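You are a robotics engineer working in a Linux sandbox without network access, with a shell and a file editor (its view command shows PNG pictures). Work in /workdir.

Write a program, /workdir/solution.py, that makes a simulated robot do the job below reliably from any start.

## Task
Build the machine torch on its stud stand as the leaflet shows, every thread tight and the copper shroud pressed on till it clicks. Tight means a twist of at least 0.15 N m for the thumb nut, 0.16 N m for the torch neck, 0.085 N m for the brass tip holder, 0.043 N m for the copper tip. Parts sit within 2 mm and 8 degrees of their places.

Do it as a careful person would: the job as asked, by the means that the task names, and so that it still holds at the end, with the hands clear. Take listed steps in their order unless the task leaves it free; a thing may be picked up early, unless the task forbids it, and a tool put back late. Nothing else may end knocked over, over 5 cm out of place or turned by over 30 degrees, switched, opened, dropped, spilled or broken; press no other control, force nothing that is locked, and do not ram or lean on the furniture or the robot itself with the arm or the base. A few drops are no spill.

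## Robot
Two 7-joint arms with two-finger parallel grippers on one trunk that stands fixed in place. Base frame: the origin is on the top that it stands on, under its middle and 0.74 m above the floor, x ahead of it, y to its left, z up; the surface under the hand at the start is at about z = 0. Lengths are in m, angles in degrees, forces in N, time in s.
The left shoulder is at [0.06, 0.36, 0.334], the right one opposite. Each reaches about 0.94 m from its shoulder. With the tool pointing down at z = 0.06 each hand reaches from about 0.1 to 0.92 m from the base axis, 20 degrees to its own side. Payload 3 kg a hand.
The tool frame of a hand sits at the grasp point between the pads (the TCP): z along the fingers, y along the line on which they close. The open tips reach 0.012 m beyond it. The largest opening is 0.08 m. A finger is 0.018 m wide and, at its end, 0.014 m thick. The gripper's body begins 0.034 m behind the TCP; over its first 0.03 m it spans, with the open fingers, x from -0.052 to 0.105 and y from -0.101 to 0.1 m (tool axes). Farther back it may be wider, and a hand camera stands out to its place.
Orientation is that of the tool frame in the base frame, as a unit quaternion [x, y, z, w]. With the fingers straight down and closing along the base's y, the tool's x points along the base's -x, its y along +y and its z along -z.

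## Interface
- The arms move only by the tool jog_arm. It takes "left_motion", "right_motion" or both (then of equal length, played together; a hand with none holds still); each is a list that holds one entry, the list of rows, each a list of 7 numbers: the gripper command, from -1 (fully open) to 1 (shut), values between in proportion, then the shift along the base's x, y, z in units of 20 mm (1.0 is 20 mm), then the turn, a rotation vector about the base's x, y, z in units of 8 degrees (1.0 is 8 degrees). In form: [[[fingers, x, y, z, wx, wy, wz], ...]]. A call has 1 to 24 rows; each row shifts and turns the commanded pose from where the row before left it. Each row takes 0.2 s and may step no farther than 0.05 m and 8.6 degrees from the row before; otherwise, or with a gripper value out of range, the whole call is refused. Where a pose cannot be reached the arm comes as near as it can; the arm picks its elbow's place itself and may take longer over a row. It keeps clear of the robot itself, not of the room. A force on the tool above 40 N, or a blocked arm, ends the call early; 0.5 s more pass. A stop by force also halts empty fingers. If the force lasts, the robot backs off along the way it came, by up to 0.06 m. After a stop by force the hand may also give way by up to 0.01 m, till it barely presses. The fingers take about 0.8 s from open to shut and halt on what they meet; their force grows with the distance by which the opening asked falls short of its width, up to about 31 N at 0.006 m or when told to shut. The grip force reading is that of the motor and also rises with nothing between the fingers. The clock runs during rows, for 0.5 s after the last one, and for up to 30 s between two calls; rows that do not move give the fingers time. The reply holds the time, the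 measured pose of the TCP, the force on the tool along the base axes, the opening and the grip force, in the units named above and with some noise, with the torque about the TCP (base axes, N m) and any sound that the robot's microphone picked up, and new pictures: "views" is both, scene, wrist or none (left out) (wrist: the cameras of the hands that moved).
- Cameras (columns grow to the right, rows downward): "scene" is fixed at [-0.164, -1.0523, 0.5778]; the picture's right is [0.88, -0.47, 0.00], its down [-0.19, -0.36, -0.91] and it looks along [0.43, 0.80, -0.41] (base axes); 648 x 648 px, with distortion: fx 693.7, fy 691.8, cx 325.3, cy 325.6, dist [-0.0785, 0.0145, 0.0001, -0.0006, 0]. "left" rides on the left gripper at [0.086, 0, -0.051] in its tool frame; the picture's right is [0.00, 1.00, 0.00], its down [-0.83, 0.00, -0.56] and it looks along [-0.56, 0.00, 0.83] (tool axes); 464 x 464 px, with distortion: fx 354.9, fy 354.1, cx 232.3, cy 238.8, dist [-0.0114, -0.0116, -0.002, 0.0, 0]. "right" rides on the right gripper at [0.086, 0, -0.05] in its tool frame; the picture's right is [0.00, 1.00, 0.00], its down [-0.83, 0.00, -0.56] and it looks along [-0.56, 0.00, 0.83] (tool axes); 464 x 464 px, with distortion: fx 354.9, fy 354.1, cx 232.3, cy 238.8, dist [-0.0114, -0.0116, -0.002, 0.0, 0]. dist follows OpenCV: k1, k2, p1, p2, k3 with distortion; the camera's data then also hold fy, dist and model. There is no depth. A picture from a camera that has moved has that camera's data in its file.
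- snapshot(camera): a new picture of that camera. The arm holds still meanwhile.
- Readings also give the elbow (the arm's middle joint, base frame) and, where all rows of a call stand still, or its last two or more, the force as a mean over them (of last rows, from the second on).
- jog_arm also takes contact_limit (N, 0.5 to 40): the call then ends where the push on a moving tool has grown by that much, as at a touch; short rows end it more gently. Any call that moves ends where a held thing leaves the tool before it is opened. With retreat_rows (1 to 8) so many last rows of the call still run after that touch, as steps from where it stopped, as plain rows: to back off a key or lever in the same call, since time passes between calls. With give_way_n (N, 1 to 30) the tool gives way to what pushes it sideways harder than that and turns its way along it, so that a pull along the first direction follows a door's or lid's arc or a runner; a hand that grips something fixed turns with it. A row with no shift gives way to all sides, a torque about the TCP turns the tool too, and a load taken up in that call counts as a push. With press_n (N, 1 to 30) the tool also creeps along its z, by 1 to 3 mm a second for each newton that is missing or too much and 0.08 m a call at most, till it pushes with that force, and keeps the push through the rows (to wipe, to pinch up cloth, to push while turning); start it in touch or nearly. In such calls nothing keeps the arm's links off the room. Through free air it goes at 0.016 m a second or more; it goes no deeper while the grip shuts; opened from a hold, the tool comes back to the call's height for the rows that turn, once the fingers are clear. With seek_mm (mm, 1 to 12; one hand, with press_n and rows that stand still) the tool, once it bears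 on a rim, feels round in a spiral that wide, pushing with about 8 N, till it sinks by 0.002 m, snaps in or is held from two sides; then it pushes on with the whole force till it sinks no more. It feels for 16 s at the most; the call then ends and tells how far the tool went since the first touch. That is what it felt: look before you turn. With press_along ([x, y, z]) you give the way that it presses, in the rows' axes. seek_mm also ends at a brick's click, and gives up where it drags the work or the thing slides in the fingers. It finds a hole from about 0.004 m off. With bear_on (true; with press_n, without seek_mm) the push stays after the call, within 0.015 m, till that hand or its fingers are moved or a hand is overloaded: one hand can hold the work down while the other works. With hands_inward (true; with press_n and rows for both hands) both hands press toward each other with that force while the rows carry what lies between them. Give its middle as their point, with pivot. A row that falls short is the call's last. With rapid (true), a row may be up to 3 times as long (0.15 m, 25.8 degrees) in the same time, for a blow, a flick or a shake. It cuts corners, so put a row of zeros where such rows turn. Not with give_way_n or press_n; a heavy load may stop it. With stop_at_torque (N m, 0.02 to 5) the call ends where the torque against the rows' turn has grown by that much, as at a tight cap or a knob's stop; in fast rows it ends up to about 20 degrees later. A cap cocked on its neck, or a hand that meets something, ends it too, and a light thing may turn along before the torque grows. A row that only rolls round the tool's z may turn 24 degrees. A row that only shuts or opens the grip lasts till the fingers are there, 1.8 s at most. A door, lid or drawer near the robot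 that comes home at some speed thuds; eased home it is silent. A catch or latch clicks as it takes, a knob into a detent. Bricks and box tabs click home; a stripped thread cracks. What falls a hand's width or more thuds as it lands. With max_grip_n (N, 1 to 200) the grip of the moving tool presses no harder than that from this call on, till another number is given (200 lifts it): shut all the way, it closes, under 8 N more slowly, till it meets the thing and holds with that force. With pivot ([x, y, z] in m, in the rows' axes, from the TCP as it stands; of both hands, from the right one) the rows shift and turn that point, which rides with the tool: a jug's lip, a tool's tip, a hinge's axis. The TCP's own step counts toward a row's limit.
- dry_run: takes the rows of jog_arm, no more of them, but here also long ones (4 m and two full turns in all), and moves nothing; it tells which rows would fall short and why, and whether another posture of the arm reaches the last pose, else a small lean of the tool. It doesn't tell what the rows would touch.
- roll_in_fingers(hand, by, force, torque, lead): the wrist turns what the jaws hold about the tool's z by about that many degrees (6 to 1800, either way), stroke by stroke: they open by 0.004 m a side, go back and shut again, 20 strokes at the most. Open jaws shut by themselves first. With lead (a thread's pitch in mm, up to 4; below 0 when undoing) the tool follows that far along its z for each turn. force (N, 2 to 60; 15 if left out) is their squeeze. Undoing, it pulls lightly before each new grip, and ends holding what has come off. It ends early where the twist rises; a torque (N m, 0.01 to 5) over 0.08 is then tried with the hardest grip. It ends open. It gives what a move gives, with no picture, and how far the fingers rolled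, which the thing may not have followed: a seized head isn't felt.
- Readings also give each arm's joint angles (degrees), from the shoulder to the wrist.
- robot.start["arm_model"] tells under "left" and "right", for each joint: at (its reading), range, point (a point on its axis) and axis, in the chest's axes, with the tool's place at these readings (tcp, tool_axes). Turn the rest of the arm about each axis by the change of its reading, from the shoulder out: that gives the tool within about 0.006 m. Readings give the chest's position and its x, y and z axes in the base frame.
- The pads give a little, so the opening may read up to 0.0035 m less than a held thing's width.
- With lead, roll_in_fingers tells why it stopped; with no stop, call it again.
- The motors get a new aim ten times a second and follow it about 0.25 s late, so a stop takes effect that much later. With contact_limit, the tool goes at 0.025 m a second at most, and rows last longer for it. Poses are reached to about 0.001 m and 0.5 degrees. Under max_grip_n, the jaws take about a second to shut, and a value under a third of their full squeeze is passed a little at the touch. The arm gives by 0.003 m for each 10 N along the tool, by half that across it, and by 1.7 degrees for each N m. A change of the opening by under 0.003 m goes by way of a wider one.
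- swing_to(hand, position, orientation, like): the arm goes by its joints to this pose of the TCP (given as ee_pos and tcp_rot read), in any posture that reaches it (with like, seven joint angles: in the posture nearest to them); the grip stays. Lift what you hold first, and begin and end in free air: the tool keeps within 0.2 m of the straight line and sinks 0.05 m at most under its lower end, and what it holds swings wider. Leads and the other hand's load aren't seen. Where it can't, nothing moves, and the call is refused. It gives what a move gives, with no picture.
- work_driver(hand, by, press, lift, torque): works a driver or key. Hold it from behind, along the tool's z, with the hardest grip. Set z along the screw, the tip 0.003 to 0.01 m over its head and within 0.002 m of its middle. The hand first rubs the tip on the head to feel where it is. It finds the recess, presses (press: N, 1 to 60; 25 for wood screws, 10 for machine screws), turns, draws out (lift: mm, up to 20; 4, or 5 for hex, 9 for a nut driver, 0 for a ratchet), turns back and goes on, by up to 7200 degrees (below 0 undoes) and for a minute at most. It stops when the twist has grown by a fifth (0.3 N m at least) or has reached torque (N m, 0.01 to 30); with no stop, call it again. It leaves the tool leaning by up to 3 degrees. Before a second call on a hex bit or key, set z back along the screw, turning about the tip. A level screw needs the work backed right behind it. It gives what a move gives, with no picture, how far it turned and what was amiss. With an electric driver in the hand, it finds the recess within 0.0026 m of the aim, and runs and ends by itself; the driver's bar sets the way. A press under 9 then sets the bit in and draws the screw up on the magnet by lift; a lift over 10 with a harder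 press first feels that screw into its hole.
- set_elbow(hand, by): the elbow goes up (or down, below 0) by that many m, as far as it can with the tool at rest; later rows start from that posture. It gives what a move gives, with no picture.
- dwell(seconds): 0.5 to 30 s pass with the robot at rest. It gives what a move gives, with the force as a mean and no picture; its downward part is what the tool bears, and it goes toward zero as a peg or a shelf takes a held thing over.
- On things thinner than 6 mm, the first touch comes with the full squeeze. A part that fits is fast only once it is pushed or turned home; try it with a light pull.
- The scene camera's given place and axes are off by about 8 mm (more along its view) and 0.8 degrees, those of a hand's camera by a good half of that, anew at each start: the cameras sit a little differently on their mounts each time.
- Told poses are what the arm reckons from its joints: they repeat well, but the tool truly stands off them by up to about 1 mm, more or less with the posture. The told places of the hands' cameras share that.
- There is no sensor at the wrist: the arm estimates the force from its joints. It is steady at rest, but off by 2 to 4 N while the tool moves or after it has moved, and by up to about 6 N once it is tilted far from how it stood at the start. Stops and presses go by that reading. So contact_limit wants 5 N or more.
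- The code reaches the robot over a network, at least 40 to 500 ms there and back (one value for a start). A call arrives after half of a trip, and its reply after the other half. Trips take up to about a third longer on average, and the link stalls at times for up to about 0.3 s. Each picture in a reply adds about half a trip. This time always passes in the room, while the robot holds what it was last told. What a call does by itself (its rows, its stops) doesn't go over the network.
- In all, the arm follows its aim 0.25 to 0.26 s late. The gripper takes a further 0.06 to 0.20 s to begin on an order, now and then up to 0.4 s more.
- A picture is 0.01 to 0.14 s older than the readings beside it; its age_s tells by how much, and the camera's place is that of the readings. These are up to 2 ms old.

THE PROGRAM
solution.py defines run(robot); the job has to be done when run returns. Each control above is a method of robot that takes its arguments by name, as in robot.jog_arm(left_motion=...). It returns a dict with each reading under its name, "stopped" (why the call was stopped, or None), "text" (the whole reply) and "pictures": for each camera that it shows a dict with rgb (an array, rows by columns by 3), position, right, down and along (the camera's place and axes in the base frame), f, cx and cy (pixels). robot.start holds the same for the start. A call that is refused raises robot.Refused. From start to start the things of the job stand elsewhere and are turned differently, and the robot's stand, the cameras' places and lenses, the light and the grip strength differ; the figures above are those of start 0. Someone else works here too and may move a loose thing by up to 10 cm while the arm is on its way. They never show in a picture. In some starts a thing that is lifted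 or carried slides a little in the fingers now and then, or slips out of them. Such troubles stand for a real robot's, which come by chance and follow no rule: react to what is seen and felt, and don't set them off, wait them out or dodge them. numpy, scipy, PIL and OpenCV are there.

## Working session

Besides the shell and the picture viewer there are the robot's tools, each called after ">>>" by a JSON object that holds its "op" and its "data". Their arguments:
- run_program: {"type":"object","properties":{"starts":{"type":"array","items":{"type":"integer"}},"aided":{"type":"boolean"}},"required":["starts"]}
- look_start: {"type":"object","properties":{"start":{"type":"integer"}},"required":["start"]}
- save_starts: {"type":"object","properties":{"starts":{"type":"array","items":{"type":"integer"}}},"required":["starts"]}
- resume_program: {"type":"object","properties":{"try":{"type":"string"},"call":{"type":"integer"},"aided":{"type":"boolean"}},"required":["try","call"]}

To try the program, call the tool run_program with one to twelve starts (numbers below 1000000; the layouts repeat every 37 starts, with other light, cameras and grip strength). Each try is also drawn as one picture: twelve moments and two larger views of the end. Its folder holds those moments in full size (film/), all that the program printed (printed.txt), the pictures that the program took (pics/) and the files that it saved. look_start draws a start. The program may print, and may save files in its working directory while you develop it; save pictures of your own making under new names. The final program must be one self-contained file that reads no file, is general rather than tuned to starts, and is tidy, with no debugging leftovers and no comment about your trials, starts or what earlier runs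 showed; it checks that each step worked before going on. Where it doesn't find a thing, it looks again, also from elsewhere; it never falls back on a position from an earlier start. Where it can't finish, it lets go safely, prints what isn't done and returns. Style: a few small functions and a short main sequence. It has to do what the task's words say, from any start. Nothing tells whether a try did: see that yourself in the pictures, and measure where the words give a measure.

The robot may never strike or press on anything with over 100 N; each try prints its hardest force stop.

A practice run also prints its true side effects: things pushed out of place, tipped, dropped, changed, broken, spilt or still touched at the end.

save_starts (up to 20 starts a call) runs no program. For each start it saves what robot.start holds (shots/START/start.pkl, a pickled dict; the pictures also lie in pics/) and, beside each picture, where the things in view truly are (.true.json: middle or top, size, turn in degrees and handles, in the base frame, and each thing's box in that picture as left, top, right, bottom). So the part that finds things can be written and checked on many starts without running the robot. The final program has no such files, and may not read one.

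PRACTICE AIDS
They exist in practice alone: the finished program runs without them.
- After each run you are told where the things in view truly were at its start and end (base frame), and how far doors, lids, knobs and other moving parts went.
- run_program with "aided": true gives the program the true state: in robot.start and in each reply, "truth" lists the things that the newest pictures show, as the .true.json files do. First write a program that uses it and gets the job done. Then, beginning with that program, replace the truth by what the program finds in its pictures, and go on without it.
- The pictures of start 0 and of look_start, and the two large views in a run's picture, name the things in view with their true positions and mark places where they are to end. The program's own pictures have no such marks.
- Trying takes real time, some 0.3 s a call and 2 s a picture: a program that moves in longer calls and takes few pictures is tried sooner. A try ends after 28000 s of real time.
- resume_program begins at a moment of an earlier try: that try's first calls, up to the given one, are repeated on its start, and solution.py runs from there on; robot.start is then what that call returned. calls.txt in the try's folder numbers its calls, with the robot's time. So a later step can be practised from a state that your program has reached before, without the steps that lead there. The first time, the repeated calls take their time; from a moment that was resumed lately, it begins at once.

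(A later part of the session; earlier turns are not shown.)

```bash
cd /workdir; cat src/g_work.py src/h_build.py
```

```text
# ------------------------------------------------------------------ handling

STILL = [[1, 0, 0, 0, 0, 0, 0]] * 2   # rows in which a hand that holds something stands still
FIRM = 31                             # N


@dataclass
class Place:
    """Where a part is to go: its seats, how far above them it begins to go on and ends, and the thing under them."""
    seats: np.ndarray
    entry: float
    base: Thing


def squeeze(kind):
    return FIRM if kind in PLATES + LONG_PARTS else 16 if kind == "insulator ring" else 25


def home_in(arm, thing, hold, others):
    """From the standoff, measures the part on the way in, and brings the open fingers round it."""
    level = angle(thing.axis, UP) % 90 < 0.1 or angle(thing.axis, UP) % 90 > 89.9
    spread = (1.5, 1.5, 1) + (0.001 if level else 1.5,) * 2 + (3,)
    known = replace(thing)
    arm.reach(backed(thing.T @ hold, STANDOFF))
    views = look_across(arm)
    for back in (STANDOFF, 0.03):
        if back < STANDOFF:
            arm.reach(backed(thing.T @ hold, back))
        views.append(look(arm))
        seen = track(known, views, spread, others)
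        note('   home_in', round(seen.score, 2), round(rate(seen, views[-1:], others, TRUST), 2), ((seen.middle - known.middle) * 1000).round(1), turn_of(seen.T[:3, :3] @ known.T[:3, :3].T).round(1), off_truth(arm.cell, seen))
        if not in_sight(seen, views[-1], others):
            raise Mishap(f"the {thing.kind} is not where it was")
        thing.T = seen.T
    arm.reach(backed(thing.T @ hold, 0.012), contact_limit=10)
    arm.reach(thing.T @ hold, contact_limit=8)


def grip(arm, thing, width):
    """Shuts the fingers on the part, which is the arm's load from then on."""
    arm.set_fingers(0, max_grip_n=squeeze(thing.kind))
    if not width - 3.5 * MM < arm.gap < width + 2.5 * MM:
        arm.set_fingers(opening_for(thing.kind))
        raise Mishap(f"the fingers did not shut on the {thing.kind}")
    arm.load, arm.up = Thing(thing.kind, inv(arm.T) @ thing.T), arm.T[2, :3]
    arm.load.T[1, 3] -= arm.load.middle[1]


def check_grip(arm, view, pushed=False):
    """Measures how the load sits in the fingers. It slides up or down; that it has turned needs a push or clear signs."""
    known, pads = arm.carried[0], arm.T @ pose([0, 0, 6 * MM])
    ups = [arm.T[2, :3]] + [arm.up] * (angle(arm.up, arm.T[2, :3]) > 20)
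    slides = [(0.05 + 3 * abs(x), 0.5, 0.05 + 3 * abs(z)) for x, _, z in ups]
    yaw, others = 0.001 if known.shape.round else 0.5, arm.cell.around(known)
    slid = max((track(known, [view], (*slide, 0.05, 0.1, yaw), others, pads) for slide in slides), key=lambda seen: seen.score)
    turned = track(known, [view], (*np.max(slides, 0) + [0.5, 0, 0.5], 0.5, 8, yaw), others, pads)
    seen = turned if turned.score > slid.score * (1.15 if pushed else 1.4) else slid
    note('   check_grip', round(slid.score, 2), round(turned.score, 2), ((slid.middle - known.middle) @ pads[:3, :3] * 1000).round(1), ((turned.middle - known.middle) @ pads[:3, :3] * 1000).round(1), (turn_of(turned.T[:3, :3] @ known.T[:3, :3].T) @ pads[:3, :3]).round(1)[1], 'TURNED' * (seen is turned), off_truth(arm.cell, seen))
    if not in_sight(seen, view, others):
        raise Mishap(f"the {known.kind} has shifted in the fingers")
    if seen is slid and np.abs((seen.middle - known.middle) @ pads[:3, [0, 2]]).max() < 1.5 * MM:
        seen = fit(known, [view], (0.03, 0.4, 0.03, 0.05, 0.1, yaw), others, pads)
    arm.load.T, arm.up = inv(arm.T) @ seen.T, ups[0]


def lift(arm):
    """Raises the load till it is clear of what it stood on or between."""
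    cell, held = arm.cell, arm.carried[0]
    rises = np.arange(0.015, 0.13, 0.005)
    gaps = cell.distance(apply(held.T, held.shape.skin) + rises[:, None, None] * UP).min(1)
    arm.slide(shifted(arm.T, rises[np.argmax(gaps > 0.012)] * UP), speed=0.4)
    arm.back_off(0.03)
    view = look(arm)
    check_grip(arm, view)
    arm.load.T = inv(arm.T) @ right_way_round(arm.carried[0], [view], cell.around(arm.carried[0]), doubt=1.3).T


def let_go(arm):
    """Opens the fingers and draws the hand back. Gives the part that it held."""
    thing, arm.load = arm.carried[0], None
    arm.set_fingers(opening_for(thing.kind))
    arm.back_off(0.015, speed=0.3)
    arm.back_off(0.045)
    return thing


def pick(cell, thing, plan):
    _, arm, posture, thing.T, hold = plan
    note('PICK', thing.kind, arm.side, round(plan[0], 1), hold["pitch"], (hold["T"][:3, 3] * 1000).round(1), round(float(tilt_of(thing.T @ hold["T"]))))
    arm.other.make_room(thing.middle)
    arm.set_fingers(opening_for(thing.kind))
    if not arm.travel(posture):
        raise Mishap(f"the hand finds no way to the {thing.kind}")
    home_in(arm, thing, hold["T"], cell.around(thing))
    grip(arm, thing, hold["width"])
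    cell.things.remove(thing)
    lift(arm)
    return arm


def hand_over(giver, seats):
    """Passes the load to the other hand, which takes it so that it can go on the seats."""
    taker, kind = giver.other, giver.load.kind
    taker.set_fingers(opening_for(kind))
    for giver_q, taker_q, giver.load.T, hold in islice(plan_handover(giver, seats), 6):
        note('HANDOVER', giver_q.round(), taker_q.round(), hold["pitch"], (hold["T"][:3, 3] * 1000).round(1))
        taker.make_room(giver.chain.forward(giver_q)[0][0, :3, 3])
        if giver.travel(giver_q) and taker.travel(taker_q):
            break
    else:
        raise Mishap(f"the hands find no way to pass the {kind} on")
    check_grip(giver, look(giver))
    thing = giver.carried[0]
    home_in(taker, thing, hold["T"], [])
    grip(taker, thing, hold["width"])
    let_go(giver)
    taker.back_off(0.03)
    giver.make_room(seats[0, :3, 3])
    check_grip(taker, look(taker))
    return taker


def aim(arm, place, seat):
    """Brings the load over the seat, measuring both by the camera. Gives the seat as this hand sees it."""
    cell, base, seen = arm.cell, place.base, seat
    high = clear_height(cell, seat, arm.load.kind)
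    arm.slide(lookout(seat @ inv(arm.load.T), high))
    views = look_across(arm)
    for heights in ([high, place.entry + 0.006], [place.entry + 0.003]):
        views.append(look(arm))
        check_grip(arm, views[-1])
        found = track(base, views, (1.2, 1.2, 0.8, 0.001, 0.001, 0.001 if base.shape.round else 0.5), cell.around(base))
        note('   aim', len(views), round(found.score, 2), ((found.middle - base.middle) * 1000).round(1), turn_of(found.T[:3, :3] @ base.T[:3, :3].T).round(2))
        if found.score > FAINT / 2:
            seen = found.T @ inv(base.T) @ seat
        for height in heights:
            (arm.slide if height == high else arm.reach)(shifted(seen, height * UP) @ inv(arm.load.T))
    return seen


def sink(arm, seat, force):
    """Lowers the load to the seat, slowly at the end, till it meets something."""
    for height, speed in ((5 * MM, 0.08), (-2.5 * MM, 0.035)):
        drop = arm.carried[0].T[2, 3] - seat[2, 3] - height
        if drop > MM and arm.slide(shifted(arm.aim, -drop * UP), speed, contact_limit=force)["stopped"]:
            break


def lower(arm, seat, entry):
    """Lowers the load into or over what it goes on; if it meets a rim, feels for the hole. Tells whether it is down."""
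    def height():
        return 0 if arm.cell.clicked else arm.carried[0].T[2, 3] - seat[2, 3]

    enough, arm.cell.clicked = np.clip(entry / 2, 1.7 * MM, 3.2 * MM), False
    sink(arm, seat, 6)
    note('   lower', round(height() * 1000, 1), 'of', round(entry * 1000, 1), ((arm.carried[0].T[:2, 3] - seat[:2, 3]) * 1000).round(1))
    if height() > enough and "out of reach" in arm.cell.readings["text"]:
        raise Mishap(f"the {arm.side} arm does not reach down to the {arm.load.kind}'s place")
    for _ in range(2):
        if height() > enough:
            arm.jog(STILL, press_n=8, seek_mm=3, press_along=[0, 0, -1])
            check_grip(arm, look(arm), pushed=True)
            note('   sought', round(height() * 1000, 1), ((arm.carried[0].T[:2, 3] - seat[:2, 3]) * 1000).round(1))
            if angle(arm.carried[0].axis, seat[:3, 2]) > 6 and not arm.cell.clicked:
                return False
        if enough < height() < entry - 3 * MM:
            sink(arm, seat, 12)
            note('   lower', round(height() * 1000, 1))
    return height() < enough


def put(arm, place):
    """Brings the load onto its place, by way of the other hand if need be. Gives the arm that holds it, and the seat."""
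    def ways():
        return ways_to_put(arm, arm.load, place.seats) or ways_to_put(arm, arm.load, place.seats, short=2 * MM)

    if not ways():
        arm = hand_over(arm, place.seats)
    arm.other.make_room(place.seats[0, :3, 3])
    seat = next((seat for posture, seat in ways() if arm.travel(posture)), None)
    if seat is None:
        raise Mishap(f"the hand finds no way to set the {arm.load.kind} down")
    note('PUT', arm.load.kind, arm.side, arm.q.round())
    for _ in range(3):
        seen = aim(arm, place, seat)
        if lower(arm, seen, place.entry):
            return arm, seen
        rise = clear_height(arm.cell, seat, arm.load.kind) + seat[2, 3] - arm.carried[0].T[2, 3]
        arm.slide(shifted(arm.T, rise * UP), speed=0.3)
    raise Mishap(f"the {arm.load.kind} does not go on")


def blockers(cell, thing, seats):
    """The loose parts that keep this one from going to the seats, and else a plan to pick it."""
    found = in_the_way(cell, thing, -MM) + ([] if seats is None else in_the_way(cell, Thing(thing.kind, seats[0]), 4 * MM))
    found = [other for other in found if other is not thing]
    plan = None if found else plan_pick(cell, thing, seats, [thing])
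    if found or plan:
        return found, plan
    places = np.array([thing.middle] + ([] if seats is None else [seats[0, :3, 3]]))
    near = sorted((other for other in cell.loose if other is not thing),
                  key=lambda other: other.distance(places, 0.2).min() - other.box[1][2] / 2)
    count = next((n for n in (1, 2, 4) if plan_pick(cell, thing, seats, [thing] + near[:n])), 0)
    return near[:count][::-1], None


def stroke(arm, thing, tool, shift):
    """Comes down behind the part, pushes it along and rises again."""
    arm.reach(shifted(tool, 0.03 * unit(arm.T[:3, 3] - tool[:3, 3])), contact_limit=12)
    arm.reach(tool, speed=0.1, contact_limit=10)
    thing.T = shifted(thing.T, shift - RAKE_GAP * unit(shift))
    arm.slide(shifted(arm.aim, shift), speed=0.1, contact_limit=12)
    arm.slide(shifted(arm.aim, -2 * MM * unit(shift)))
    arm.slide(shifted(arm.aim, 0.05 * UP), speed=0.3)


def shove(cell, thing):
    """Pushes a part out of a nook with shut fingers."""
    plan = plan_shove(cell, thing)
    if plan is None:
        raise Mishap(f"the hands have no room for the {thing.kind}")
    arm, posture, tool, shift = plan
    note('RAKE', 'shove', thing.kind, arm.side, (shift * 1000).round(), tool[:3, 0].round(2))
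    arm.other.make_room(thing.middle)
    arm.set_fingers(0, max_grip_n=10)
    if not arm.travel(posture):
        raise Mishap(f"the hand finds no way behind the {thing.kind}")
    stroke(arm, thing, tool, shift)


def rake(cell, thing, neck, waiting):
    """Draws a part away from the robot's base, where no hand can go, with the torch neck. Tells whether it could."""
    rakes, ideal = plan_rakes(cell, thing), Thing(RAKE, inv(pose([0, 0, 0.066], DOWN)))
    seats = next((stroke[0] for stroke in rakes if any(way_to_rake(arm, ideal, [stroke]) for arm in cell.arms)), None)
    if seats is None:
        return False
    arm = fetch(cell, neck, seats, (*waiting, thing))
    way = way_to_rake(arm, arm.load, rakes)
    if way is None:
        arm = hand_over(arm, seats)
        way = way_to_rake(arm, arm.load, rakes)
    arm.other.make_room(thing.middle)
    if way is None or not arm.travel(way[0]):
        raise Mishap(f"the hand finds no way behind the {thing.kind}")
    _, seat, shift = way
    note('RAKE', thing.kind, arm.side, arm.q.round(), (shift * 1000).round(), round(angle(seat[:3, 2], UP)), round(float(tilt_of(arm.T))))
    check_grip(arm, look(arm))
    stroke(arm, thing, seat @ inv(arm.load.T), shift)
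    check_grip(arm, look(arm), pushed=True)
    put_away(arm)
    return True


def dislodge(cell, thing, waiting):
    """Moves a part that cannot be taken up as it should be to a better spot. Gives it as it lies then."""
    plan = plan_pick(cell, thing, None, [thing])
    neck = next((other for other in cell.loose if other.kind == RAKE and other not in (*waiting, thing)), None)
    if not plan and neck and cell.elbow_room(thing.middle) < 0.15 and rake(cell, thing, neck, waiting):
        return thing
    plan = plan or plan_pick(cell, thing, None, [thing], scant=True)
    if plan:
        return put_away(pick(cell, thing, plan))
    shove(cell, thing)
    return thing


def fetch(cell, thing, seats=None, waiting=()):
    """Takes the part up for the seats, after setting aside what is in its way. Gives the arm that holds it."""
    for _ in range(6):
        inspect(cell, thing)
        found, plan = blockers(cell, thing, seats)
        if plan:
            return pick(cell, thing, plan)
        found = [other for other in found if other not in waiting]
        note('ASIDE', (found + [thing])[0].kind, (found + [thing])[0].middle.round(3))
        if found:
            put_away(fetch(cell, found[0], None, (*waiting, thing)))
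        else:
            thing = dislodge(cell, thing, waiting)
    raise Mishap(f"the {thing.kind} is shut in")


def put_away(arm):
    """Sets the load down on a free spot, level if the hand can do that. Gives it as it lies there."""
    cell, kind = arm.cell, arm.load.kind
    hanging = Thing(kind, pose(arm.T[:3, 3], DOWN) @ arm.load.T)
    for resting in (levelled(hanging), hanging):
        tips = apply(resting.T @ inv(arm.load.T), [[-0.009, 0, 0.012], [0.009, 0, 0.012]])
        for seats in free_seats(cell, resting, min(resting.box[0][2], tips[:, 2].min() - 2 * MM)):
            arm.other.make_room(seats[0, :3, 3])
            for posture, seat in ways_to_put(arm, arm.load, seats, count=2):
                if arm.travel(posture):
                    arm.reach(shifted(seat, 0.012 * UP) @ inv(arm.load.T), speed=0.5, contact_limit=8)
                    sink(arm, seat, 6)
                    cell.things.append(replace(let_go(arm), score=LIKELY))
                    return cell.things[-1]
    raise Mishap(f"the {arm.side} hand finds no place to lay the {kind} down")

# ------------------------------------------------------------------ the torch

@dataclass(frozen=True)
class Thread:
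    start: float   # the height in mm at which the part rests on it, not yet turned
    pitch: float
    tight: float   # N m
    tool: float    # the height of the tool over the part's bottom, in mm


@dataclass(frozen=True)
class Step:
    """A part, what it is aimed by, and the heights in mm at which its bottom begins to go on and ends."""
    kind: str
    base: str
    entry: float
    seat: float
    x: float = 0
    y: float = 0
    thread: Thread = None

    def pose(self, cell, height=None):
        return cell.built[0].T @ pose(np.array([self.x, self.y, self.seat if height is None else height]) * MM)

    def place(self, cell):
        end = self.seat if self.thread is None else self.thread.start
        turns = pose(R=turn(UP, np.arange(0, 360, 15))) if self.kind == "brass tip holder" else symmetries(self.kind)
        base = next((thing for thing in cell.built if thing.kind == self.base), cell.built[0])
        return Place(self.pose(cell, end) @ turns, (self.entry - end) * MM, base)


STEPS = [
    Step("insulating plate", "stand", 84.7, 21.9),
    Step("spring housing", "stand", 84.7, 29.8),
    *[Step("die spring", "spring housing", 45.8, 34, x, y) for x, y in POCKETS],
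    Step("neck plate", "stand", 84.7, 46),
    *[Step("thumb nut", "neck plate", 84.7, 67.8, x, 0, Thread(74.3, 1.0, 0.15, 17.5)) for x in STUDS],
    Step("torch neck", "neck plate", 83.5, 72.1, thread=Thread(78.4, 2.0, 0.16, 66)),
    Step("insulator ring", "torch neck", 156, 140.2),
    Step("brass tip holder", "torch neck", 156, 148.7, thread=Thread(152.9, 1.25, 0.085, 20)),
    Step("gas diffuser", "brass tip holder", 172.7, 148.8),
    Step("copper tip", "torch neck", 172.7, 166, thread=Thread(169.4, 1.0, 0.043, 21)),
    Step("copper shroud", "torch neck", 195, 139.8),
]
STROKE = 240   # degrees that the wrist turns in one go


def roll(arm, degrees, pitch=0.0, step=24, **options):
    """Turns the tool about its own axis, clockwise for degrees above 0, following a thread of that pitch."""
    n, z = max(1, math.ceil(abs(degrees) / step)), arm.aim[:3, 2]
    row = [1 - arm.opening / 0.04, *(z * pitch * MM * degrees / 360 / n / 0.02).tolist(), *(z * degrees / n / 8).tolist()]
    return arm.jog([row] * n, **options)


class Screwing:
    """Screws a part home that rests on its thread, stroke by stroke, watching it go down."""

    def __init__(self, cell, part, step):
        self.cell, self.part, self.thread = cell, part, step.thread
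        self.arm = max(cell.arms, key=lambda arm: np.linalg.norm(part.middle - arm.foot))
        self.hold = pose([0, 0, self.thread.tool * MM], DOWN)
        self.others = cell.around(part)
        self.seat, self.travel = step.pose(cell)[2, 3], (step.thread.start - step.seat) * MM
        self.start, self.heights = None, []

    def come_down(self):
        """Brings the open hand round the part, with the wrist wound back."""
        arm, part = self.arm, self.part
        arm.other.make_room(part.middle)
        arm.set_fingers(opening_for(part.kind))
        poses = part.T @ symmetries(part.kind)
        index, Q = arm.chain.postures(backed(poses @ self.hold, STANDOFF), ELBOWS[:1] + [10, 0, -15, 0, 0, 0, 0])
        k = np.argmin(np.abs(arm.chain.wound(Q) - 42))
        if not arm.travel(Q[k]):
            raise Mishap(f"the hand finds no way to the {part.kind}")
        part.T = poses[index[k]]
        home_in(arm, part, self.hold, self.others)
        self.start = arm.T
        note('   come_down', arm.q.round(), 'height', round((part.T[2, 3] - self.seat) * 1000, 2))

    def wind_back(self):
        """Opens the fingers, turns back, measures the part's height, and gets ready to grip it again."""
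        arm, part = self.arm, self.part
        arm.set_fingers(opening_for(part.kind))
        roll(arm, 60 - (turn_of(arm.T[:3, :3] @ self.start[:3, :3].T) @ self.start[:3, 2] + 60) % 360)
        view = look(arm)
        seen = track(part, [view], (0.15, 0.15, 1.2, 0.001, 0.001, 0.001 if part.shape.round else 20), self.others)
        note('   stroke height', round((seen.T[2, 3] - self.seat) * 1000, 2), round(seen.score, 2), arm.q.round(), off_truth(self.cell, seen))
        if not in_sight(seen, view, self.others):
            raise Mishap(f"the {part.kind} has come off its thread")
        part.T = min(seen.T @ symmetries(part.kind), key=lambda T: apart(T @ self.hold, self.start)[1] + 1000 * (
            arm.chain.wound(arm.q) + turn_of((T @ self.hold)[:3, :3] @ arm.T[:3, :3].T) @ arm.T[:3, 2] < 5))
        self.heights.append(np.clip(part.T[2, 3] - self.seat, -2 * MM, min(self.heights) + MM))
        part.T[2, 3] = self.seat + self.heights[-1]
        if abs(arm.q[2]) > 45:
            arm.back_off(STANDOFF)
            self.come_down()
        else:
            arm.reach(part.T @ self.hold)

    def gain(self, strokes):
        """How many strokes' worth the part has sunk in the last so many."""
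        before = self.heights[-1 - strokes] if len(self.heights) > strokes else np.inf
        return (before - self.heights[-1]) / (self.thread.pitch * MM * STROKE / 360)

    def run_down(self):
        """Turns the part with a light grip till it is on its seat and sinks no more."""
        self.heights = [self.part.T[2, 3] - self.seat]
        low = max(min(2.5 * MM, 0.55 * self.travel), self.heights[0] - 0.7 * self.travel)
        while self.gain(3) > 1.3 or self.heights[-1] > low:
            if self.gain(7) < 1:
                raise Mishap(f"the {self.part.kind} does not run down its thread")
            self.arm.set_fingers(0, max_grip_n=14)
            roll(self.arm, STROKE, self.thread.pitch, **({"press_n": 5} if self.gain(3) < 1.3 else {}))
            self.wind_back()

    def tighten(self):
        """Turns on with a firm grip till the twist is over the least, and then till the fingers slip."""
        arm = self.arm
        for _ in range(4):
            arm.set_fingers(0, max_grip_n=FIRM)
            reply = roll(arm, 120, step=5, stop_at_torque=self.thread.tight + 0.025)
            note('   twist', reply["stopped"], reply[arm.side + "_moment"])
            if "torque" in str(reply["stopped"]):
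                roll(arm, 90, step=5)
                arm.set_fingers(opening_for(self.part.kind))
                return
            self.wind_back()
        raise Mishap(f"the {self.part.kind} does not get tight")

    def finish(self):
        self.come_down()
        self.run_down()
        self.tighten()
        self.arm.back_off(0.015, speed=0.3)
        self.arm.back_off(0.045)
        self.part.T = track(self.part, [look(self.arm)], (0.3, 0.3, 0.5, 0.001, 0.001, 20), self.others).T


def press_home(arm):
    """Presses the shroud on till it clicks."""
    for force in (12, 25):
        arm.jog(STILL * 2, press_n=force, press_along=[0, 0, -1])
        if arm.cell.clicked:
            return
    raise Mishap("the copper shroud does not click")


def check_placed(cell, step, views):
    """Makes sure that the part in work is at its place, by the views at hand or else from two other sides."""
    part, others = cell.in_work, cell.around(cell.in_work)
    highest = 3 * MM if step.thread is None else (step.thread.start - step.seat + 2.5) * MM
    for closer in [False] * bool(views) + [True]:
        views = views_round(cell, part.middle, 0.145 + part.shape.size) if closer else views
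        seen = track(part, views, (0.4 + closer, 0.4 + closer, 3, 2, 2, 1), others)
        off = seen.T[:3, 3] - step.pose(cell)[:3, 3]
        note('   in place', round(seen.score, 2), (off * 1000).round(1), round(angle(seen.axis, UP), 1), off_truth(cell, seen))
        if seen.score > SURE and np.linalg.norm(off[:2]) < 4 * MM and -3.5 * MM < off[2] < highest and angle(seen.axis, UP) < 7:
            return
    sights = [(view, view.unexplained(others)) for view in views]
    middles = [seen.T @ pose(part.shape.middle), step.pose(cell) @ pose(part.shape.middle, turn(X, 180))]
    seen = settle_on(part.kind, middles + list(climb(part.kind, part.middle, sights, others)), views, others)
    cell.in_work, cell.last_seen = None, part.middle * [1, 1, 0]
    part.T, part.score = seen.T, seen.score
    if seen.score < LIKELY:
        cell.things.remove(part)
    raise Mishap(f"the {part.kind} is not in its place")


def set_in(cell, step):
    """Fetches the step's part and leaves it on its place. Gives the arm that did it."""
    place = step.place(cell)
    arm, seat = put(fetch(cell, find(cell, step.kind), place.seats), place)
    if step.kind == "copper shroud":
        press_home(arm)
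    let_go(arm)
    cell.in_work = Thing(step.kind, seat if seat[2, 2] > 0 else seat @ symmetries(step.kind)[-1])
    cell.things.append(cell.in_work)
    return arm


def mount(cell, step):
    """Does one step of the leaflet. After a mishap it goes on with a part that is on already."""
    views = [] if cell.in_work else [look(set_in(cell, step))]
    part = cell.in_work
    check_placed(cell, step, views)
    if step.thread:
        Screwing(cell, part, step).finish()
    part.T[:3, 3], cell.in_work = step.pose(cell)[:3, 3], None
    cell.built.append(part)


def recover(cell):
    """Gets both hands empty and into free air."""
    for arm in cell.arms:
        if arm.load is None and arm.margin(arm.q)[0] < 0:
            arm.set_fingers(max(arm.gap + 6 * MM, arm.opening))
            arm.back_off(0.06)
    for arm in cell.arms:
        if arm.load is not None:
            put_away(arm)


def persist(cell, job, *arguments):
    """Does the job, with new tries after mishaps."""
    for cell.mishaps in range(12):
        try:
            if cell.mishaps:
                recover(cell)
            return job(cell, *arguments)
        except (Mishap, cell.robot.Refused) as mishap:
            print("trying again:", mishap)
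            note('MISHAP', mishap)
    raise Failed("too many mishaps")


def shut_in_later(cell, thing):
    """Whether the loose part is shut in, or would be much harder to get at beside what is built before it."""
    if cell.built[0].distance(thing.middle[None], 0.2)[0] > 0.11 and cell.elbow_room(thing.middle) > 0.15:
        return False
    steps = STEPS[:max(i for i, step in enumerate(STEPS) if step.kind == thing.kind) + 1]
    seats, loose, things = steps[-1].place(cell).seats, cell.loose, cell.things
    now = plan_pick(cell, thing, seats, loose)
    cell.things = things + [Thing(step.kind, step.pose(cell)) for step in steps[:-1]]
    later = plan_pick(cell, thing, seats, loose)
    cell.things = things
    return now is None or later is None or later[0] > now[0] + 5


def clear_the_stand(cell):
    """Sets aside the parts that stand too near the stand or the robot."""
    for thing in sorted(cell.loose, key=lambda thing: -thing.box[1][2]):
        if thing in cell.things and shut_in_later(cell, thing):
            note('ASIDE', thing.kind, thing.middle.round(3))
            put_away(fetch(cell, thing))


def get_bearings(cell):
    """Finds the leaflet, the stand, the boards and the parts, keeping high over the table till then."""
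    clutter = Thing("clutter", pose([0.3, 0, 0]))
    cell.things = [clutter, Thing("leaflet's strip", pose([0.57, 0, 0]))]
    leaflet = read_leaflet(cell)
    cell.things = [clutter, leaflet]
    known, views = [leaflet] + [Thing("robot's foot", pose(arm.foot)) for arm in cell.arms], []
    for offset in (0, 0.08):
        if any(lacking(kind, known) for kind in FIXTURES + PARTS):
            views += survey(cell, offset)
            add_fixtures(views, known)
            take_stock(views, known)
    cell.things, cell.built = known, [thing for thing in known if thing.kind == "stand"]
    if not cell.built:
        raise Failed("the stand is not in sight")


def stand_clear(cell):
    """Takes both hands, empty, away from the work."""
    try:
        recover(cell)
        for arm in cell.arms:
            arm.make_room(cell.built[0].middle if cell.built else 0.4 * X)
    except (Failed, Mishap) as failure:
        print("the hands may not be clear:", failure)


def run(robot):
    cell = Cell(robot)
    try:
        get_bearings(cell)
        persist(cell, clear_the_stand)
        for step in STEPS:
            persist(cell, mount, step)
        print("the torch is built")
    except Failed as failure:
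        print(f"stopped: {failure}. Not done:", ", ".join(step.kind for step in STEPS[max(0, len(cell.built) - 1):]))
    stand_clear(cell)
```

```bash
cd /workdir; cat src/e_eyes.py
```

```text
# ------------------------------------------------------------------ looking

CAMERA = frame([0.0861, 0, -0.0501], [-0.5626, 0, 0.8267], [0, 1, 0])   # in the tool frame


def sight(bearing, dip):
    return heading(bearing) * math.cos(math.radians(dip)) - UP * math.sin(math.radians(dip))


def viewpoint(target, bearing, dip, distance, roll=0):
    """The tool pose whose camera looks at the target along that bearing and dip."""
    along = sight(bearing, dip)
    return frame(target - distance * along, along, turn(along, roll) @ heading(bearing + 90)) @ inv(CAMERA)


def look(arm):
    """A picture of the arm's camera, with the robot's own parts masked."""
    view = View(arm.cell.call("snapshot", camera=arm.side)["pictures"][arm.side], arm)
    bodies = [each.body(each.q, each.gap, each.T) for each in arm.cell.arms]
    P = np.vstack([middles[0] for middles, _ in bodies] + [POST_BALLS[:, :3]])
    radii = np.concatenate([radii for _, radii in bodies] + [POST_BALLS[:, 3]])
    local = apply(inv(view.T), P)
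    for i in np.argsort(-local[:, 2]):
        (x, y, depth), radius = local[i], radii[i]
        if depth > 1.3 * radius and max(abs(x), abs(y)) < 0.7 * depth + radius:
            centre = view.project(P[i]).round().astype(int).tolist()
            cv2.circle(view.robot, centre, round((radius + MM) * view.focal[0] / depth), round(depth / MM), -1)
    return view


def marks(view):
    """Rays (camera frame) and descriptors of the marks of print in the view."""
    green = cv2.GaussianBlur(view.rgb[..., 1].astype(np.float32), (0, 0), 0.7)
    grey = np.clip(green * 150 / np.percentile(green, 90), 0, 255).astype(np.uint8)
    points, descriptors = cv2.SIFT_create(contrastThreshold=0.02, enable_precise_upscale=True).detectAndCompute(
        grey, (view.robot == 9999).astype(np.uint8))
    if len(points) < 2:
        return np.zeros((0, 3)), np.zeros((0, 128), np.float32)
    return view.rays([p.pt for p in points]), descriptors


def shared_marks(a, b):
    """Rays of the marks on one plane that both views show."""
    pairs = [(m[0].queryIdx, m[0].trainIdx) for m in cv2.BFMatcher().knnMatch(a[1], b[1], k=2)
             if len(m) == 2 and m[0].distance < 0.75 * m[1].distance]
    if len(pairs) < 20:
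        return np.zeros((2, 0, 3))
    rays = np.array([a[0][[i for i, _ in pairs]], b[0][[j for _, j in pairs]]])
    good = cv2.findHomography(rays[0, :, :2].copy(), rays[1, :, :2].copy(), cv2.RANSAC, 1 / 355)[1][:, 0] > 0
    return rays[:, good & (good.sum() >= 18)]


def solve_print(views, matches, arms):
    """Corrects the cameras' mounts so that the print lies on one plane in all views. Gives its points and normal."""
    def on_plane(x):
        mounts = {arm: nudged(np.eye(4), x[6 * k:6 * k + 6]) for k, arm in enumerate(arms)}
        cameras = [view.told @ mounts[view.arm] for view in views]
        points, errors = [], [x[:12] / np.tile(np.repeat([0.01, 0.02], 3), 2)]
        for i, j, (a, b) in matches:
            rays, eye = a @ cameras[i][:3, :3].T, cameras[i][:3, 3]
            points.append(eye + rays * ((1 - eye @ x[12:]) / (rays @ x[12:]))[:, None])
            seen = apply(inv(cameras[j]), points[-1])
            errors.append(355 * (seen[:, :2] / seen[:, 2:] - b[:, :2]).ravel() * min(1, 6 / math.sqrt(len(a))))
        return np.concatenate(errors), np.vstack(points), mounts

    x = least_squares(lambda x: on_plane(x)[0], np.r_[np.zeros(12), 1.9, 0, -1], loss="soft_l1", x_scale="jac").x
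    _, points, mounts = on_plane(x)
    for arm in arms:
        arm.mount = mounts[arm]
    for view in views:
        view.T = view.told @ view.arm.mount
    return points, unit(x[12:])


def read_leaflet(cell):
    """Both cameras look at the leaflet from all round: that tells how they sit on the hands, and where it stands."""
    views, found, matches = [], [], []
    target = np.array([0.58, 0.0, 0.12])
    for arm in cell.arms:
        arm.other.make_room(target)
        outward = np.sign(arm.foot[1])
        for bearing, dip, distance, roll, aside in ((0, 40, 0.42, 0, 0), (-25, 40, 0.40, 70, 0), (10, 45, 0.27, 0, 0.08),
                                                    (-35, 45, 0.30, -70, -0.08), (0, 50, 0.26, 90, -0.08),
                                                    (20, 40, 0.38, -90, 0.05), (-10, 62, 0.3, 180, 0)):
            goals = [viewpoint(target + [0, aside * outward, 0], bearing * outward, dip + more, distance + back, roll * outward)
                     for more in (0, 10, 20) for back in (0, 0.05, 0.1)]
            if arm.go_to_any(goals, np.arange(9) / 2) is None:
                continue
            views.append(look(arm))
            found.append(marks(views[-1]))
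            matches += [(len(found) - 1, j, shared_marks(found[-1], found[j])) for j in range(len(found) - 1)]
            matches = [match for match in matches if match[2].size]
            if len(views) <= 3 and matches:
                rays = matches[-1][2][0] @ views[matches[-1][0]].T[:3, :3].T
                eye = views[matches[-1][0]].eye
                target[1] = np.median(eye[1] + rays[:, 1] * (target[0] - eye[0]) / rays[:, 0])
    if any(sum(views[i].arm is arm for i, _, _ in matches) < 4 for arm in cell.arms):
        raise Failed("the leaflet is not in sight")
    points, normal = solve_print(views, matches, cell.arms)
    across = unit(np.cross(UP, normal))
    middle = np.median(points, axis=0)
    middle += across * (np.percentile(points @ across, [0.5, 99.5]).mean() - middle @ across)
    slope = np.cross(normal, across)
    return Thing("leaflet", frame(middle + slope * (0.13 - middle[2]) / slope[2], normal, slope))


def table_colour(views):
    """The commonest colour in the views."""
    rgb = np.concatenate([view.rgb[:340:4, ::4].reshape(-1, 3) for view in views]) + 1.0
    colour = np.median(rgb, axis=0)
    for tolerance in (0.3, 0.15, 0.1, 0.07):
        off = np.log(rgb / colour)
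        colour = np.median(rgb[(np.ptp(off, axis=1) < tolerance) & (np.abs(off[:, 1]) < 0.4)], axis=0)
    return colour


def look_at(arm, target, bearing, dip, distance):
    """A view of the target from about that side, as a list; empty if the arm finds no place for it."""
    options = grid(np.array([0, -25, 25]), np.array([0, -12, 12]), np.array([0, 0.04]), np.arange(0, 360, 45))
    goals = [viewpoint(target, bearing + b, dip + d, distance + back, roll) for b, d, back, roll in options]
    return [] if arm.go_to_any(goals, np.abs(options) @ [0.04, 0.08, 20, 0]) is None else [look(arm)]


def survey(cell, offset=0.0):
    """Pictures of the whole table top, in two rows."""
    stops = [(0.39, y, 0) for y in (0.08, 0.24, 0.4, 0.56)] + [(0.22, y, 180) for y in (0.64, 0.48, 0.32, 0.16, 0)]
    views = []
    for arm in sorted(cell.arms, key=lambda arm: -arm.q[0]):
        arm.other.make_room(arm.foot * 0.2 + 0.3 * X)
        own = [view for x, y, bearing in stops
               for view in look_at(arm, np.array([x, y * np.sign(arm.foot[1]) + offset, 0.01]), bearing, 66, 0.29)]
        arm.white = table_colour(own) if arm.white is None else arm.white
        views += own
    return views


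def look_across(arm):
    """A view with the hand rolled to one side, as a list; empty if there is no room for that."""
    q, aim = arm.q, arm.aim
    for degrees in (80, -80, 45, -45):
        aside = q + degrees * np.eye(7)[6]
        if arm.chain.slack(aside) > 4 and arm.margin(aside)[0] > -0.014 and arm.leg_is_clear(q, aside) and arm.travel(aside):
            view = look(arm)
            arm.travel(q)
            arm.slide(aim)
            return [view]
    return []


def views_round(cell, point, distance, count=2, others=()):
    """Pictures of the point from different sides, taken by the arm that is best placed for it."""
    options = grid(np.arange(0, 360, 30), np.array([54, 66, 78]), np.array([0, 0.04, 0.12]), np.array([0, 180]))
    goals = np.array([viewpoint(point, bearing, dip, distance + back, roll) for bearing, dip, back, roll in options])
    probes = point + 0.01 * np.vstack([np.eye(3), -np.eye(3)[:2]])
    costs = options @ [0, 0.04, 25, 0.005] + [6 * hidden(probes, (goal @ CAMERA)[:3, 3], others).mean() for goal in goals]
    views, free = [], np.ones(len(options), bool)
    for arm in sorted(cell.arms, key=lambda arm: arm.unease(point)):
        arm.other.make_room(point)
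        while len(views) < count and (k := arm.go_to_any(goals[free], costs[free])) is not None:
            views.append(look(arm))
            free &= np.abs((options[:, 0] - options[free][k, 0] + 180) % 360 - 180) > 75
        if len(views) == count:
            break
    return views


def refresh(cell, views, target=None):
    """Brings what is known of the loose parts up to date with the views."""
    for thing in sorted(cell.loose, key=lambda thing: thing is not target):
        others = cell.around(thing)
        middles = [thing.T @ pose(thing.shape.middle)]
        if thing is target:
            middles += list(climb(thing.kind, thing.middle, [(view, view.unexplained(others)) for view in views], others))
        elif sum(view.outline(thing, others)[-1] > 0.6 for view in views) < 2:
            continue
        seen = settle_on(thing.kind, middles, views, others)
        if thing is target and seen.score < 0.45:
            rivals = candidates(thing.kind, views, [other for other in cell.things if other is not thing], 3)
            rivals = [rival for rival in rivals if np.linalg.norm(rival.middle - thing.middle) < 0.04 + thing.shape.size]
            seen = max([seen] + rivals, key=lambda option: option.score)
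        if thing is target:
            seen = right_way_round(seen, views, others)
        note('   refresh', thing.kind, thing is target, round(seen.score, 2), (seen.middle * 1000).round(1), ((seen.middle - thing.middle) * 1000).round(1), round(angle(seen.axis, UP)), off_truth(cell, seen))
        if seen.score > (LIKELY if thing is target else FAINT):
            thing.T, thing.score = seen.T, seen.score
        else:
            cell.things.remove(thing)
            cell.mistaken.append(thing)
            cell.last_seen = thing.middle * [1, 1, 0]
    take_stock(views, cell.things, cell.mistaken)


def inspect(cell, thing):
    """Measures a loose part from close by."""
    views = views_round(cell, thing.middle, 0.145 + thing.shape.size, 2, cell.around(thing))
    if len(views) < 2:
        raise Mishap(f"no hand gets a view of the {thing.kind}")
    refresh(cell, views, thing)
    if thing not in cell.things:
        raise Mishap(f"the {thing.kind} is not where it was")


def find(cell, kind):
    """A loose part of that kind. If none is known, it is looked for: where one went missing, then everywhere."""
    for offset in (None, 0.08, -0.04, 0.0):
        if any(thing.kind == kind for thing in cell.loose):
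            break
        if offset is not None:
            refresh(cell, survey(cell, offset))
        elif cell.last_seen is not None:
            refresh(cell, views_round(cell, cell.last_seen, 0.3, 3))
    found = [thing for thing in cell.loose if thing.kind == kind]
    if not found:
        raise Failed(f"no {kind} is in sight")
    return max(found, key=lambda thing: thing.score)
```

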